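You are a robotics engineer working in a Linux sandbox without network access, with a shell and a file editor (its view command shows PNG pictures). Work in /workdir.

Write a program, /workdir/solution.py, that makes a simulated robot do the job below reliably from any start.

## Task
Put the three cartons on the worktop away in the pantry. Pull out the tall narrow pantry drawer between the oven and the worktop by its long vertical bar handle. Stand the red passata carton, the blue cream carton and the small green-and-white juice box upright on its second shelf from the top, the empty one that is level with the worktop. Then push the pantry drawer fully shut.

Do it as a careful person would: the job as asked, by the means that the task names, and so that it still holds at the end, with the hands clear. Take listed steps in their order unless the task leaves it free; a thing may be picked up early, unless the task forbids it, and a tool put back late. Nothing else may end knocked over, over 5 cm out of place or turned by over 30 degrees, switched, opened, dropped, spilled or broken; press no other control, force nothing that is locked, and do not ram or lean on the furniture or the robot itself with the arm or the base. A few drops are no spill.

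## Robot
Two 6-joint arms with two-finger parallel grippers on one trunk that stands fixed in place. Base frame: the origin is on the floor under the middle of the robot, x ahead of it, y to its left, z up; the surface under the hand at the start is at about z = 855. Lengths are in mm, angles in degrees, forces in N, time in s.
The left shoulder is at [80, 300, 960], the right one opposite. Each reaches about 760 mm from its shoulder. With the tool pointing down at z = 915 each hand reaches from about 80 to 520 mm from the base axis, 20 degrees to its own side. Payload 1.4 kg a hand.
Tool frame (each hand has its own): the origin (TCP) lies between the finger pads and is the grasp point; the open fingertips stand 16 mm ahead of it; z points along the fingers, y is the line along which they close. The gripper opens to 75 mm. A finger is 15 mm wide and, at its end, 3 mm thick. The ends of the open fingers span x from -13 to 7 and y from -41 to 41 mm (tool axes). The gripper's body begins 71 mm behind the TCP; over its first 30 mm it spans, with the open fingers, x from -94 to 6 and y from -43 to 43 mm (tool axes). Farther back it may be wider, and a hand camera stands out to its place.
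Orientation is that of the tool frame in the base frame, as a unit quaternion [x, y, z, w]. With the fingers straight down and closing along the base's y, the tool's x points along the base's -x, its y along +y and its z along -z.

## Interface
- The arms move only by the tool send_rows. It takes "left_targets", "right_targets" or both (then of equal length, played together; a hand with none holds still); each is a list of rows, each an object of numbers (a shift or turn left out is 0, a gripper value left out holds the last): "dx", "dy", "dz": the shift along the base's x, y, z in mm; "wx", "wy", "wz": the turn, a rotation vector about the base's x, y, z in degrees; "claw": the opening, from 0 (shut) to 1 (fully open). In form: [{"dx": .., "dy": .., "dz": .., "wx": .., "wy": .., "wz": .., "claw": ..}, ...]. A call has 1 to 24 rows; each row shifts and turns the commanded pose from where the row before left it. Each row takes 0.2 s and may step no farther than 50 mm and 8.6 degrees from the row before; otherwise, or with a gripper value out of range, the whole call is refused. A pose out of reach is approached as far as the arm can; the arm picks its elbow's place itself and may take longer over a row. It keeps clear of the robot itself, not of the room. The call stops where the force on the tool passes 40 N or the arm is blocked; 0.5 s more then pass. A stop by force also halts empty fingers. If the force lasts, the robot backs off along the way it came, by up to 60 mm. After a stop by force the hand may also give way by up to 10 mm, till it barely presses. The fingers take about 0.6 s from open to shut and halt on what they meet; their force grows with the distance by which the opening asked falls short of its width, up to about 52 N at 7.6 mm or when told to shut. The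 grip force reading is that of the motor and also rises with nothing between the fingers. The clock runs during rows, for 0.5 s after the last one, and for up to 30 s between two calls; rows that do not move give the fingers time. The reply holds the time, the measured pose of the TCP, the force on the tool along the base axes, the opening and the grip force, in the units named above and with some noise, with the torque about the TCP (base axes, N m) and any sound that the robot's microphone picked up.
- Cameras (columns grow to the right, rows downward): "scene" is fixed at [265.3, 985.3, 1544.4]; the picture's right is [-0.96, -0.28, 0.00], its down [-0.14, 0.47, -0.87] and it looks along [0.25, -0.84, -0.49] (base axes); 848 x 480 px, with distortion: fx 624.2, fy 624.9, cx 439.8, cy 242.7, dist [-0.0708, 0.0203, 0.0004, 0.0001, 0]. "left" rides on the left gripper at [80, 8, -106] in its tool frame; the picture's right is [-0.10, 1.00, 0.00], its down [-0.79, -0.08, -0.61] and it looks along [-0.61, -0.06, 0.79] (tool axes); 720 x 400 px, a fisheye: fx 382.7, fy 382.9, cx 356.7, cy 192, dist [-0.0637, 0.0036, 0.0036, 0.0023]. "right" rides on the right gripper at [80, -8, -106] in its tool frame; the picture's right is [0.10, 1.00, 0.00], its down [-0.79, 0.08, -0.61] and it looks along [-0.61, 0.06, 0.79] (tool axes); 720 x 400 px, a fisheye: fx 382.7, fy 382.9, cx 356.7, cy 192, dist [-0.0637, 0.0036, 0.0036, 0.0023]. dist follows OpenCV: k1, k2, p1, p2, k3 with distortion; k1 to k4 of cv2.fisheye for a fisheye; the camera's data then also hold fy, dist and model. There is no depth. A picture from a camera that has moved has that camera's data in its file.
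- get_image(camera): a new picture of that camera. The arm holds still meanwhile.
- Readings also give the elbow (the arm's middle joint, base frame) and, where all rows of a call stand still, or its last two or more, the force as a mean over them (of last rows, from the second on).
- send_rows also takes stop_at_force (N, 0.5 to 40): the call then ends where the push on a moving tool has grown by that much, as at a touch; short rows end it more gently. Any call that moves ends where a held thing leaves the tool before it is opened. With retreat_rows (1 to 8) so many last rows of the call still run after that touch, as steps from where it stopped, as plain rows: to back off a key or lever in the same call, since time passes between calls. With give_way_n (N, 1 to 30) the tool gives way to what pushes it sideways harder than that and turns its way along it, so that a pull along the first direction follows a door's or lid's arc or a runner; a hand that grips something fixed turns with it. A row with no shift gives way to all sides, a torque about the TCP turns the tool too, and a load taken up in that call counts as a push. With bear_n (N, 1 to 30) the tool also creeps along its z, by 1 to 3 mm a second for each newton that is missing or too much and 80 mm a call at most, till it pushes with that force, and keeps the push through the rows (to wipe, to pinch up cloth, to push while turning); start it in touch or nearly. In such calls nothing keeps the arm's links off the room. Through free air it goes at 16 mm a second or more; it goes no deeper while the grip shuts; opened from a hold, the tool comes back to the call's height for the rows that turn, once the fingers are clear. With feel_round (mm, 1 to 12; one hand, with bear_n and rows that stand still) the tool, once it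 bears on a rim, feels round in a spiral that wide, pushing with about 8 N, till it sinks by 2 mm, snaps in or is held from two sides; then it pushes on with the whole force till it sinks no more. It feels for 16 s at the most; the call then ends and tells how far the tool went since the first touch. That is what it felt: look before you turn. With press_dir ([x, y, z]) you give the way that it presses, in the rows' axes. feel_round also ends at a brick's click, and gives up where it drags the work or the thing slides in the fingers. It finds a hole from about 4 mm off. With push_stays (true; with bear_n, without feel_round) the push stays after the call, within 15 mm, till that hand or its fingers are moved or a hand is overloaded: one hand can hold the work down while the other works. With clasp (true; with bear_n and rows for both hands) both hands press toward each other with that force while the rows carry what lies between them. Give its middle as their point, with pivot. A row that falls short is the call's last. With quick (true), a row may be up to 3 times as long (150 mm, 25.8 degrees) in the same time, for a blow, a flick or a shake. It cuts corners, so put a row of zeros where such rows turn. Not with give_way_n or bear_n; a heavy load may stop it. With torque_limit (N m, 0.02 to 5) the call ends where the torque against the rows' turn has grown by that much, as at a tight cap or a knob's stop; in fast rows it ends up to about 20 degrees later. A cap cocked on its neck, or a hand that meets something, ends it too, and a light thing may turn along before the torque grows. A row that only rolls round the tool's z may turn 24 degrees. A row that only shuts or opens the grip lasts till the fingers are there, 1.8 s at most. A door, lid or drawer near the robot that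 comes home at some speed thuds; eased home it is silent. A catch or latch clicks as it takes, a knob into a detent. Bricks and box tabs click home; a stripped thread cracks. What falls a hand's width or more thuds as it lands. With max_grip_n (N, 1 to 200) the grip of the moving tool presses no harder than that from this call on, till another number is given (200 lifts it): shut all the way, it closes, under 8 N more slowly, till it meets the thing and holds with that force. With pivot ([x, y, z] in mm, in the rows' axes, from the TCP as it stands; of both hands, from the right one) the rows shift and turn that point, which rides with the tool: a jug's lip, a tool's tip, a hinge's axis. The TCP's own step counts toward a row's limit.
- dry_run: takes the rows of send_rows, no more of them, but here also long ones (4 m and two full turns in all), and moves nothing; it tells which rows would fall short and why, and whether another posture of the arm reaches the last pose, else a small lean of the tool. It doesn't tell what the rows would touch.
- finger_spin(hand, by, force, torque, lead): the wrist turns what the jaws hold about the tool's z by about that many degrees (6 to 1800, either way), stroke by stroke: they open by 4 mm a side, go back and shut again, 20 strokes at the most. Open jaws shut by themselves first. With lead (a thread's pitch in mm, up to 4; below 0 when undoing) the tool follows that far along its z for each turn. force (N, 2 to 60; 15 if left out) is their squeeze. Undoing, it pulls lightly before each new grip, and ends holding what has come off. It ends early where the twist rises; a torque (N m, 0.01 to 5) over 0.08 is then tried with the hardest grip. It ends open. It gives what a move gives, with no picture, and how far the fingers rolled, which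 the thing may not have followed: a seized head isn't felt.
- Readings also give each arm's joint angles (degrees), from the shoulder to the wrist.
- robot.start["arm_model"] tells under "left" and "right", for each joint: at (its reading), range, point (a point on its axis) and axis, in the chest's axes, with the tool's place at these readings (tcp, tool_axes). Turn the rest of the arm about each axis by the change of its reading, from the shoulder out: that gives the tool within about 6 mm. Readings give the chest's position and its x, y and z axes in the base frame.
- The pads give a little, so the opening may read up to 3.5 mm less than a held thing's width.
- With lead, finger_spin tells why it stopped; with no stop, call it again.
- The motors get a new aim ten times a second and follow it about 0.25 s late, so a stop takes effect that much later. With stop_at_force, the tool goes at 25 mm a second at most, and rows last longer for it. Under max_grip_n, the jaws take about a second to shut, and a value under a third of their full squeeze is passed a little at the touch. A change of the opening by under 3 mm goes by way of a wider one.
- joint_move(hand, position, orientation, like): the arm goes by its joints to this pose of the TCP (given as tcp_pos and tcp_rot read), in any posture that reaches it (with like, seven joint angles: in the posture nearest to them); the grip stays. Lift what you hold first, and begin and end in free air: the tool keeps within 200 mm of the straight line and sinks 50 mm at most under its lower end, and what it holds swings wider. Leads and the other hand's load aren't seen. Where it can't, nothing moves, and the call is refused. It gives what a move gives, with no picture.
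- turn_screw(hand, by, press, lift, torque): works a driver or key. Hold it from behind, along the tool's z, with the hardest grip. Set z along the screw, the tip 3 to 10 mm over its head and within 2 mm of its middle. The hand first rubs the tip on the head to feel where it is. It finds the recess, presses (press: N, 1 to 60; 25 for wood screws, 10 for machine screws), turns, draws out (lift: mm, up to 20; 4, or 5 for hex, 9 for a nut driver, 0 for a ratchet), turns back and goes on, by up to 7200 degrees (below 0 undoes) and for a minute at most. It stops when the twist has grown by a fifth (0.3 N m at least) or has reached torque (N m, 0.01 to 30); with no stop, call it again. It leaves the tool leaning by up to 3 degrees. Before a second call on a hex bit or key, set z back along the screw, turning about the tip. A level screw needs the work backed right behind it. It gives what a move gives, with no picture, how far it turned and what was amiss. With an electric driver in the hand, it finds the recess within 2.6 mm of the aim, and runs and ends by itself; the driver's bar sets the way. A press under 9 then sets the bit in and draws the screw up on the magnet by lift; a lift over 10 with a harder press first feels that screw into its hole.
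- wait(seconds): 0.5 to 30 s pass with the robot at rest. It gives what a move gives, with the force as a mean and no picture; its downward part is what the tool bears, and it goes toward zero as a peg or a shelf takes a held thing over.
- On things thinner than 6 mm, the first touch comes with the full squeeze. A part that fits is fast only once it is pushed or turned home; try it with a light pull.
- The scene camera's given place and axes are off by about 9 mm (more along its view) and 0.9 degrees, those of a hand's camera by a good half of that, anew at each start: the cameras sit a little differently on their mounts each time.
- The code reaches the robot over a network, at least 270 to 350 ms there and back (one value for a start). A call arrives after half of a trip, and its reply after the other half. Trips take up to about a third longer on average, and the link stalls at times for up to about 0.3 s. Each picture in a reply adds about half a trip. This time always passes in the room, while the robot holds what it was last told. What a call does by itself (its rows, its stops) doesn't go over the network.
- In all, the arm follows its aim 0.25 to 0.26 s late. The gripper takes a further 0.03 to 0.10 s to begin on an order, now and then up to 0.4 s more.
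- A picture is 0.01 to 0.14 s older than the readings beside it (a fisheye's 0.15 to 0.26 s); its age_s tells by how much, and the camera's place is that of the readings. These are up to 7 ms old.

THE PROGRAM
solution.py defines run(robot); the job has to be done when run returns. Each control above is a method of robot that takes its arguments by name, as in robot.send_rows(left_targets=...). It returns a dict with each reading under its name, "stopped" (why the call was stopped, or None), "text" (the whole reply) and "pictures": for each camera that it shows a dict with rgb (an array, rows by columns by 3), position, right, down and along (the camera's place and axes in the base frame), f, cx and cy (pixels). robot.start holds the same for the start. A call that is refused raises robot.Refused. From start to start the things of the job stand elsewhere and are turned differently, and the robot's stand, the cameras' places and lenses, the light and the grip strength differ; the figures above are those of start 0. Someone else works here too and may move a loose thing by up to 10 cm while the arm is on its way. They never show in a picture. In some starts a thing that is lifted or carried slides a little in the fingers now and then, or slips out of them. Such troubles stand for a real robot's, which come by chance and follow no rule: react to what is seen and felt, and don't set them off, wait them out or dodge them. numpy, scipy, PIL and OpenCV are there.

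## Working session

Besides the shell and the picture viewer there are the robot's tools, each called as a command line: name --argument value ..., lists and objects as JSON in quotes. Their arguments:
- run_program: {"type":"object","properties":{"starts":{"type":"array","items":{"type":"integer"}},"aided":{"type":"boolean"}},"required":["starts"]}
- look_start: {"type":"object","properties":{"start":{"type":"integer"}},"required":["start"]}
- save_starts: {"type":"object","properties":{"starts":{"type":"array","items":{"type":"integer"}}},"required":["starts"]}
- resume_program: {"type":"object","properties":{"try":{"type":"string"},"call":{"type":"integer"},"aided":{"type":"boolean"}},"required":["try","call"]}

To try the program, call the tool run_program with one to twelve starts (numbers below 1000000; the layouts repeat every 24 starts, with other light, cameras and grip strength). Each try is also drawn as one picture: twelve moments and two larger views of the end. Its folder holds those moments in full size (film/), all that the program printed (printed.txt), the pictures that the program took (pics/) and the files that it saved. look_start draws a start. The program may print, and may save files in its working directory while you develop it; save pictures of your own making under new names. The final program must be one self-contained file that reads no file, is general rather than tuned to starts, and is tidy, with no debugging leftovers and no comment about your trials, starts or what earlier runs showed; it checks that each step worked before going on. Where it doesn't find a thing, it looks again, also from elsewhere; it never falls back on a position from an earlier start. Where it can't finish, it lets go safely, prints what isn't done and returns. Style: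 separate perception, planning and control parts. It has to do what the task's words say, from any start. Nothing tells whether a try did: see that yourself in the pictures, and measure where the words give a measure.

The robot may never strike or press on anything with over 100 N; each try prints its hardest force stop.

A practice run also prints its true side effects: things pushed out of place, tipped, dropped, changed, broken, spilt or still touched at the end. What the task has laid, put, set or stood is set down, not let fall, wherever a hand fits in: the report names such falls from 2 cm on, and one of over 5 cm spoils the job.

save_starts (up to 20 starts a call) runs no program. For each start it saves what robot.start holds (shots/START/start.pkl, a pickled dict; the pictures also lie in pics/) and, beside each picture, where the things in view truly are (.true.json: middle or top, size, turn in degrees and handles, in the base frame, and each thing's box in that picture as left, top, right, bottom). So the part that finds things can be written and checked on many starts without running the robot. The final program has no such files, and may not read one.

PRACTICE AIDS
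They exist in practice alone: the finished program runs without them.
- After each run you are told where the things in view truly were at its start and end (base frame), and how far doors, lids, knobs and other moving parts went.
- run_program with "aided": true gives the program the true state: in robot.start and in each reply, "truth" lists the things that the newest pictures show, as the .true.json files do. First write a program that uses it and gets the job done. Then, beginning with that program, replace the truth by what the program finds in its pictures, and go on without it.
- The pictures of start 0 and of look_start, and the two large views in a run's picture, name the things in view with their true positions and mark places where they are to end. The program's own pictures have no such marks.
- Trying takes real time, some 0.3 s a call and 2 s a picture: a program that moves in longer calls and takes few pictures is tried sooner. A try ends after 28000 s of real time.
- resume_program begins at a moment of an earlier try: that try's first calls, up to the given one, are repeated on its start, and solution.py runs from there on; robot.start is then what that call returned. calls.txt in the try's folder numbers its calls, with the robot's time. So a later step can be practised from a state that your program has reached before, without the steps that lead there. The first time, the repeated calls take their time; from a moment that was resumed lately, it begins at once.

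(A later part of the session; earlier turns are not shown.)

View /workdir/pics/a.png

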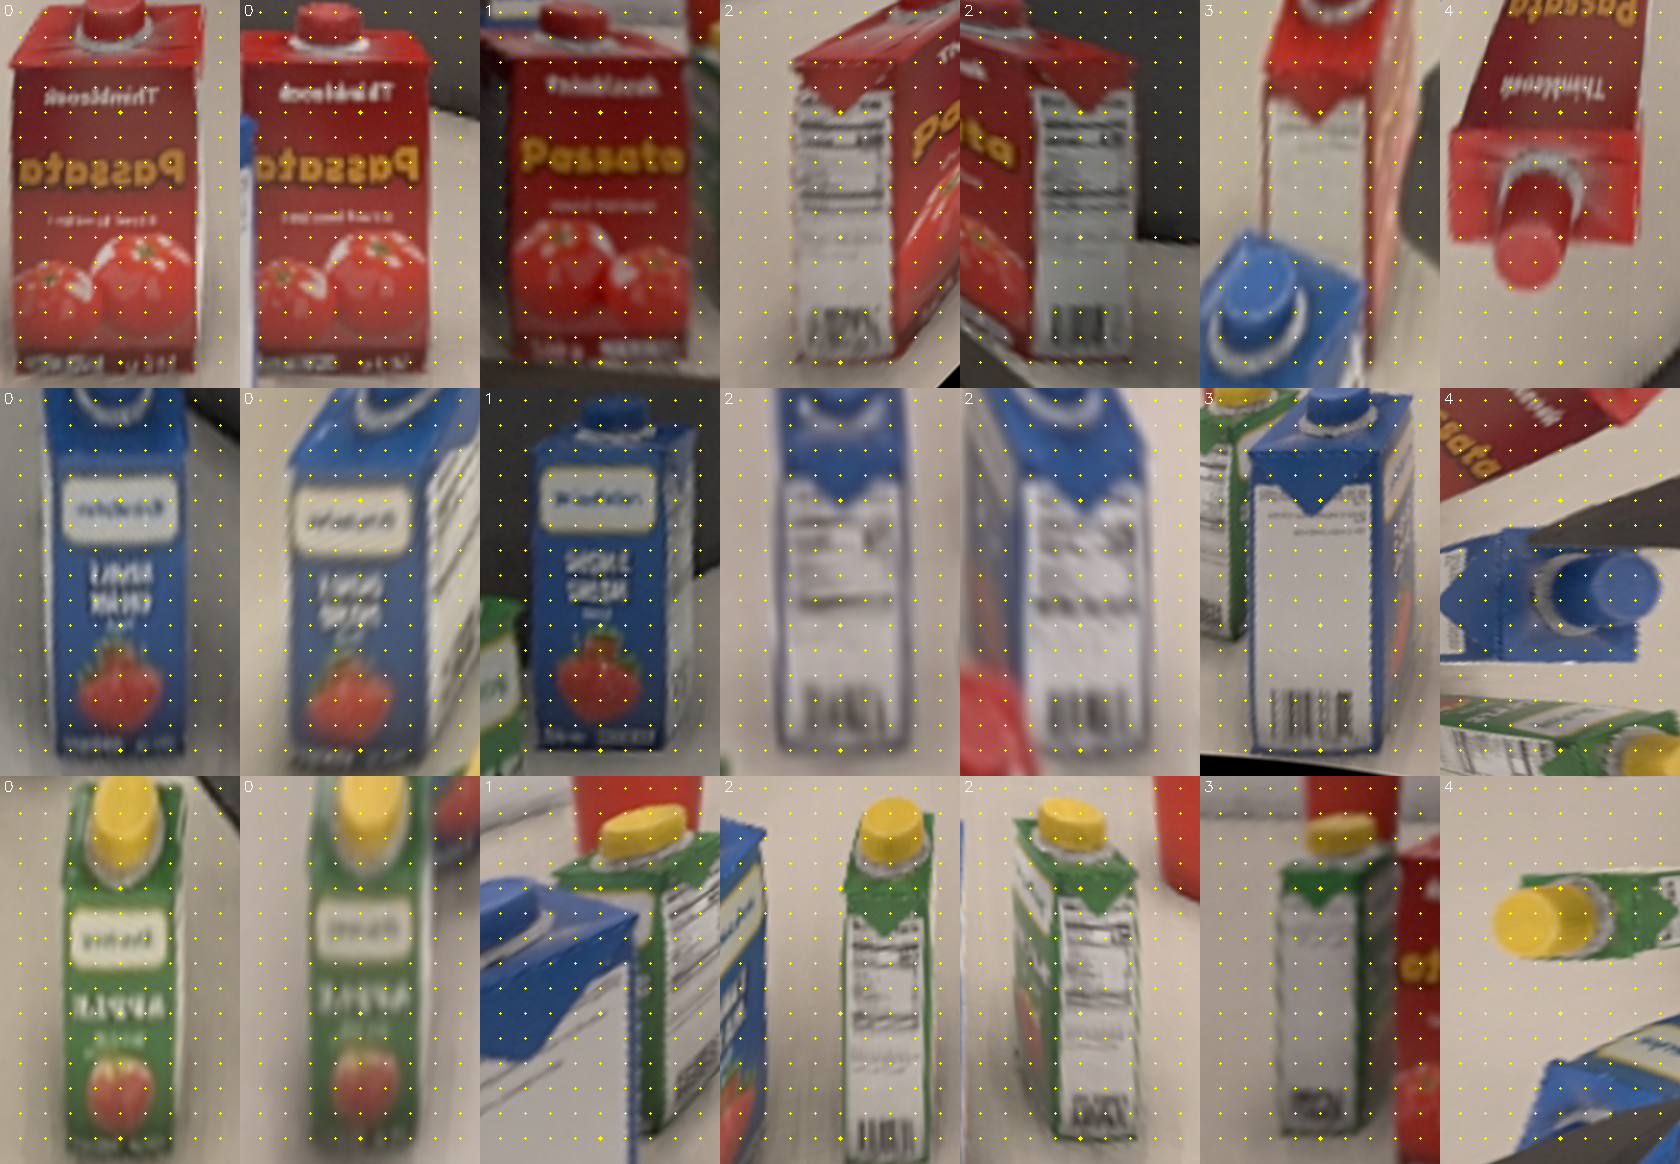

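```bash
cd /workdir && ls -la . dev runs
```

```text
.:
total 48
drwxr-xr-x  7 agent agent 4096 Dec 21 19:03 .
drwxr-xr-x 22 root  root  4096 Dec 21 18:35 ..
drwxr-xr-x  2 agent agent 4096 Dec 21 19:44 dev
drwxr-xr-x  2 agent agent 4096 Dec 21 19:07 pics
drwxr-xr-x  6 agent agent 4096 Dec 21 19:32 runs
drwxr-xr-x 26 agent agent 4096 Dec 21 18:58 shots
-rw-r--r--  1 agent agent 5591 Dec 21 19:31 solution.py
drwxr-xr-x  3 agent agent 4096 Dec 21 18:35 start0
-rw-r--r--  1 agent agent  891 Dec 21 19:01 tab.py

dev:
total 481820
drwxr-xr-x 2 agent agent      4096 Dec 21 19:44 .
drwxr-xr-x 7 agent agent      4096 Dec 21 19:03 ..
-rw-r--r-- 1 agent agent      6751 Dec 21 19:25 ba.py
-rw-r--r-- 1 agent agent 106373245 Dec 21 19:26 ba1.pkl
-rw-r--r-- 1 agent agent 106374095 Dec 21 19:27 ba2.pkl
-rw-r--r-- 1 agent agent      1368 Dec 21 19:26 ba2.py
-rw-r--r-- 1 agent agent 139678641 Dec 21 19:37 ba3.pkl
-rw-r--r-- 1 agent agent      2282 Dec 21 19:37 ba3.py
-rw-r--r-- 1 agent agent 140840105 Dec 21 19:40 ba4.pkl
-rw-r--r-- 1 agent agent      5169 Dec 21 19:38 ba4.py
-rw-r--r-- 1 agent agent      2093 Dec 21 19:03 ctl0.py
-rw-r--r-- 1 agent agent      1356 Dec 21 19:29 cv1.py
-rw-r--r-- 1 agent agent      1741 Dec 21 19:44 cv2b.py
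-rw-r--r-- 1 agent agent      1794 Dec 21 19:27 errfit.py
-rw-r--r-- 1 agent agent      1097 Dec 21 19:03 ex1.py
-rw-r--r-- 1 agent agent      1907 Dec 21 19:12 ex2.py
-rw-r--r-- 1 agent agent      1938 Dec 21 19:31 ex3.py
-rw-r--r-- 1 agent agent       818 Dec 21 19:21 fing0.py
-rw-r--r-- 1 agent agent      3533 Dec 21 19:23 fing1.py
-rw-r--r-- 1 agent agent      3192 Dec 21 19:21 fit0.py
-rw-r--r-- 1 agent agent       564 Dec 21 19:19 handview.py
-rw-r--r-- 1 agent agent      1560 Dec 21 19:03 kin.py
-rw-r--r-- 1 agent agent      2140 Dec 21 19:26 model0.py
-rw-r--r-- 1 agent agent      1159 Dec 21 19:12 ortho.py
-rw-r--r-- 1 agent agent       735 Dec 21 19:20 ov.py
-rw-r--r-- 1 agent agent       471 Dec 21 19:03 t_kin.py
-rw-r--r-- 1 agent agent      3213 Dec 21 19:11 tri.py
-rw-r--r-- 1 agent agent      1971 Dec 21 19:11 util.py

runs:
total 24
drwxr-xr-x 6 agent agent 4096 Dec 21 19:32 .
drwxr-xr-x 7 agent agent 4096 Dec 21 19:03 ..
drwxr-xr-x 3 agent agent 4096 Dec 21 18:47 002_start1
drwxr-xr-x 4 agent agent 4096 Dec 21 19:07 004_start4
drwxr-xr-x 4 agent agent 4096 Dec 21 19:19 005_start23
drwxr-xr-x 4 agent agent 4096 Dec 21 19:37 006_start13
```

```bash
cd /workdir && cat dev/kin.py dev/ctl0.py dev/util.py dev/fit0.py
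```

```text
import numpy as np
from scipy.spatial.transform import Rotation as Rot

UPPER, FORE, FORE_UP, WRIST, HAND, OFFSET = 264.0, 245.0, 60.0, 74.0, 166.3, 44.0
BASE = {"left": np.array([60.0, 300.0, 960.0]), "right": np.array([60.0, -300.0, 960.0])}
def rz(a): c,s=np.cos(a),np.sin(a); return np.array([[c,-s,0],[s,c,0],[0,0,1.]])
def ry(a): c,s=np.cos(a),np.sin(a); return np.array([[c,0,s],[0,1,0],[-s,0,c]])
def rx(a): c,s=np.cos(a),np.sin(a); return np.array([[1.,0,0],[0,c,-s],[0,s,c]])
def from_reading(hand, j):
    s = -1 if hand=='left' else 1
    return np.radians([s*j[0], j[1], j[3], j[4], s*(j[5]-90), s*j[6]])
def fk(hand,q):
    R=rz(q[0]); p1=BASE[hand]+R@[20,0,0]
    R=R@ry(q[1]); p2=p1+R@[0,0,UPPER]
    R=R@ry(q[2]); p3=p2+R@[-FORE_UP,0,FORE]
    R=R@ry(q[3]); p4=p3+R@[0,0,WRIST]
    R=R@rx(q[4])@rz(q[5])
    return p4+R@[OFFSET,0,HAND],R,(p1,p2,p3,p4)
def ik(hand,p,R):
    w=p-R@[OFFSET,0,HAND]-BASE[hand]
    q1=np.arctan2(w[1],w[0])
    M=rz(-q1)@R
    q5=-np.arcsin(M[1,2]); pitch=np.arctan2(M[0,2],M[2,2]); q6=np.arctan2(M[1,0],M[1,1])
    if pitch<-1: pitch+=2*np.pi
    r=np.hypot(w[0],w[1])-20-WRIST*np.sin(pitch); z=w[2]-WRIST*np.cos(pitch)
    L=np.hypot(FORE,FORE_UP); d=np.hypot(r,z)
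    c=(d*d-UPPER**2-L*L)/(2*UPPER*L)
    if abs(c)>1: return None
    b=np.arccos(c)
    q2=np.arctan2(r,z)-np.arctan2(L*np.sin(b),UPPER+L*np.cos(b))
    q3=b+np.arctan2(FORE_UP,FORE)
    return np.array([q1,q2,q3,pitch-q2-q3,q5,q6])
def tool(heading,pitch,roll=0):
    return rz(np.radians(heading))@ry(np.radians(90+pitch))@rz(np.radians(roll))
import pickle
class Arm:
    def __init__(s, robot, hand):
        s.robot, s.hand = robot, hand
        s.last = robot.start
        s.p, s.R = s.meas()
    def meas(s):
        return np.array(s.last[s.hand+'_tcp_pos']), Rot.from_quat(s.last[s.hand+'_tcp_rot']).as_matrix()
    def send(s, poses, claw=None, **kw):
        rows=[]
        for p,R in poses:
            d=p-s.p; w=np.degrees(Rot.from_matrix(R@s.R.T).as_rotvec())
            r=dict(dx=d[0],dy=d[1],dz=d[2],wx=w[0],wy=w[1],wz=w[2]); r={k:float(v) for k,v in r.items()}
            if claw is not None: r['claw']=claw
            rows.append(r); s.p,s.R=p,R
        for i in range(0,len(rows),24):
            s.last=s.robot.send_rows(**{s.hand+'_targets':rows[i:i+24]},**kw)
            if s.last['stopped']: break
        p,R=s.meas()
        print(s.hand,'t',s.last['time_s'],'cmd',s.p.round(1),'err',(p-s.p).round(1),np.degrees(Rot.from_matrix(R@s.R.T).as_rotvec()).round(1),'F',s.last[s.hand+'_contact_force'],'w',s.last[s.hand+'_grip_width'],s.last[s.hand+'_finger_force'],'stop',s.last['stopped'],list(s.last.get('pictures',{})))
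        return s.last
    def line(s,p,R=None,step=30,claw=None,**kw):
        R=s.R if R is None else R; p=np.array(p,float)
        w=Rot.from_matrix(R@s.R.T).as_rotvec()
        n=int(max(1,np.ceil(np.linalg.norm(p-s.p)/step),np.ceil(np.degrees(np.linalg.norm(w))/6)))
        return s.send([(s.p+(p-s.p)*k/n,Rot.from_rotvec(w*k/n).as_matrix()@s.R) for k in range(1,n+1)],claw,**kw)
    def joint(s,p,R,claw=None):
        q0=ik(s.hand,s.p,s.R); q1=ik(s.hand,np.array(p,float),R)
        print('  q',np.degrees(q1).round())
        n=1
        while True:
            P=[fk(s.hand,q0+(q1-q0)*k/n)[:2] for k in range(n+1)]
            if all(np.linalg.norm(a[0]-b[0])<40 and np.degrees(Rot.from_matrix(a[1]@b[1].T).magnitude())<7 for a,b in zip(P,P[1:])): break
            n+=1
        return s.send(P[1:],claw)
    def claw(s,c,**kw): return s.send([(s.p,s.R)]*3,c,**kw)
def shot(robot,cam,name):
    r=robot.get_image(camera=cam)
    pickle.dump(r,open(name+'.pkl','wb'))
    return r
import json,pickle,numpy as np,cv2
from scipy.spatial.transform import Rotation as Rot
class Cam:
    def __init__(s,d):
        s.p=np.array(d['position'],float); R=np.array([d['right'],d['down'],d['along']],float).T
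        U,_,V=np.linalg.svd(R); s.R=U@V
        s.f=np.array([d['f'],d['fy']]); s.c=np.array([d['cx'],d['cy']]); s.k=np.array(d['dist']); s.fish=d['model']=='fisheye'; s.rgb=d.get('rgb')
    def project(s,P):
        X=(np.asarray(P,float)-s.p)@s.R; k=s.k
        if s.fish:
            r=np.hypot(X[...,0],X[...,1])+1e-9; t=np.arctan2(r,X[...,2]); t2=t*t
            xy=X[...,:2]*(t*(1+t2*(k[0]+t2*(k[1]+t2*(k[2]+t2*k[3]))))/r)[...,None]; bad=t>1.3
        else:
            z=np.maximum(X[...,2],1e-3); x=X[...,0]/z; y=X[...,1]/z; r2=x*x+y*y; g=1+r2*(k[0]+r2*(k[1]+r2*k[4]))
            xy=np.stack([x*g+2*k[2]*x*y+k[3]*(r2+2*x*x),y*g+k[2]*(r2+2*y*y)+2*k[3]*x*y],-1); bad=(r2>3)|(X[...,2]<1)
        uv=xy*s.f+s.c; uv[bad]=-9999
        return uv
    def ray(s,uv):
        uv=np.asarray(uv,float).reshape(-1,1,2); K=np.array([[s.f[0],0,s.c[0]],[0,s.f[1],s.c[1]],[0,0,1]])
        xy=(cv2.fisheye.undistortPoints(uv,K,s.k) if s.fish else cv2.undistortPoints(uv,K,s.k))[:,0]
        d=np.c_[xy,np.ones(len(xy))]@s.R.T
        return d/np.linalg.norm(d,axis=1)[:,None]
def truth(n):
    T={}
    for c in ('scene','left','right'):
        for t in json.load(open(f'/workdir/shots/{n%24}/pics/000_{c}.true.json'))['things']:
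            if t['name']!='lid': T.setdefault(t['name'],t)
    return T
def kframe(n):
    d=truth(n)['narrow pantry drawer']; u=np.array(d['axis']); u/=np.linalg.norm(u)
    return np.array(d['handles'][0])*[1,1,0],np.array([u,[-u[1],u[0],0],[0,0,1]]).T
def start(n): return pickle.load(open(f'/workdir/shots/{n}/start.pkl','rb'))
def kcam(d,n):
    c=Cam(d); o,R=kframe(n); c.p=(c.p-o)@R; c.R=R.T@c.R; return c
def loadpic(path):
    d=json.load(open(path+'.json')); d['rgb']=cv2.imread(path+'.png')[...,::-1].copy(); return d
import numpy as np, cv2
from scipy.ndimage import gaussian_filter1d
def sample(img,uv):
    return cv2.remap(img,uv[...,0].astype(np.float32),uv[...,1].astype(np.float32),cv2.INTER_LINEAR,borderMode=cv2.BORDER_REPLICATE)
def profiles(img,free,uv,normal,kind,half,reach):
    """kind: 1 dark on the +normal side, -1 dark on - side, 0 either, 2 dark line, 3 bar of half-width half, 4 bright line"""
    pad=int(np.max(half,initial=0))+3
    s=np.arange(-reach-pad,reach+pad+1.)
    t=np.stack([-normal[:,1],normal[:,0]],1)
    at=uv[:,None]+s[None,:,None]*normal[:,None]
    rows=np.array([sample(img,at+k*t[:,None]) for k in (-3,-1.5,0,1.5,3)])
    ok=sample(free,at)>0.99
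    I=rows.mean(0); level=gaussian_filter1d(I,3,axis=1)+25
    d=gaussian_filter1d(I,0.9,axis=1,order=1)/level
    along=gaussian_filter1d(np.abs(rows[4]+rows[3]-rows[1]-rows[0])/9,1,axis=1)/level
    dd=gaussian_filter1d(I,1.1,axis=1,order=2)/level*1.5
    k=kind[:,None]
    g=np.select([k==1,k==-1,k==2,k==4],[-d,d,dd,-dd],np.abs(d))-along*0.7
    g=np.maximum(g,0)*ok
    for i in np.nonzero(kind==3)[0]:
        g[i]=np.sqrt(np.interp(s-half[i],s,g[i])*np.interp(s+half[i],s,g[i]))
    a,b,c=g[:,:-2],g[:,1:-1],g[:,2:]
    i,j=np.nonzero((b>a)&(b>=c)&(b>0.008)&(np.abs(s[1:-1])<reach-1))
    a,b,c=a[i,j],b[i,j],c[i,j]
    pos=(s[j+1]+0.5*(a-c)/(a-2*b+c)+reach)*2
    out=np.zeros((len(uv),4*reach+2),np.float32)
    w=b*b/(b*b+0.03**2); lo=np.floor(pos).astype(int)
    np.add.at(out,(i,lo),w*(1-pos+lo)); np.add.at(out,(i,lo+1),w*(pos-lo))
    return out
def align(peaks,J,start,reach,tries=3000,keep=40,noise=2.5,rng=None):
    """x ~ N(0,I); offsets = J@(x-start)"""
    rng=np.random.default_rng(0); n=J.shape[1]; rows=np.arange(len(J))
    grid=np.arange(peaks.shape[1])/2-reach
    def look(table,X):
        d=(X-start)@J.T
        return d,np.clip(np.round((d+reach)*2).astype(int),0,peaks.shape[1]-1)
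    def tables(sig):
        k=np.sqrt(2*np.pi)*sig*2
        return gaussian_filter1d(peaks,sig*2,axis=1,mode='constant')*k,gaussian_filter1d(peaks*grid,sig*2,axis=1,mode='constant')*k
    def score(A,X):
        return np.log1p(np.minimum(A[rows,look(A,X)[1]],1)/0.3).sum(1)-(X*X).sum(1)*1.0
    X=start[None]
    widths=[1.5,1.0,1.0]
    if tries:
        X=np.vstack([X,rng.normal(size=(tries,n))])
        A,_=tables(max(2,reach/10)); X=X[np.argsort(-score(A,X))[:keep]]
        widths=[w for w in (8,6,4,3,2) if w<=max(2,reach/8)]+widths
    for sig in widths:
        A,B=tables(sig)
        for _ in range(4):
            d,ix=look(A,X); a=A[rows,ix]; target=B[rows,ix]/(a+1e-6)
            w=a/(a+0.3)/(noise**2)
            H=np.einsum('kn,ni,nj->kij',w,J,J,optimize=True)+np.eye(n)
            X=np.linalg.solve(H,((w*(target+J@start))@J)[...,None])[...,0]
    sc=score(A,X); k=np.argmax(sc)
    return X[k],H[k],a[k],target[k],sc[k]
def hidden(eye,P,boxes,gap=6):
    d=eye-P; L=np.linalg.norm(d,axis=1); d=d/L[:,None]; d=np.where(np.abs(d)<1e-9,1e-9,d); out=np.zeros(len(P),bool)
    for lo,hi in boxes:
        t0=(np.array(lo)-P)/d; t1=(np.array(hi)-P)/d
        near=np.minimum(t0,t1).max(1); far=np.maximum(t0,t1).min(1)
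        out|=(far>np.maximum(near,0)+gap)&(near<L)
    return out
```

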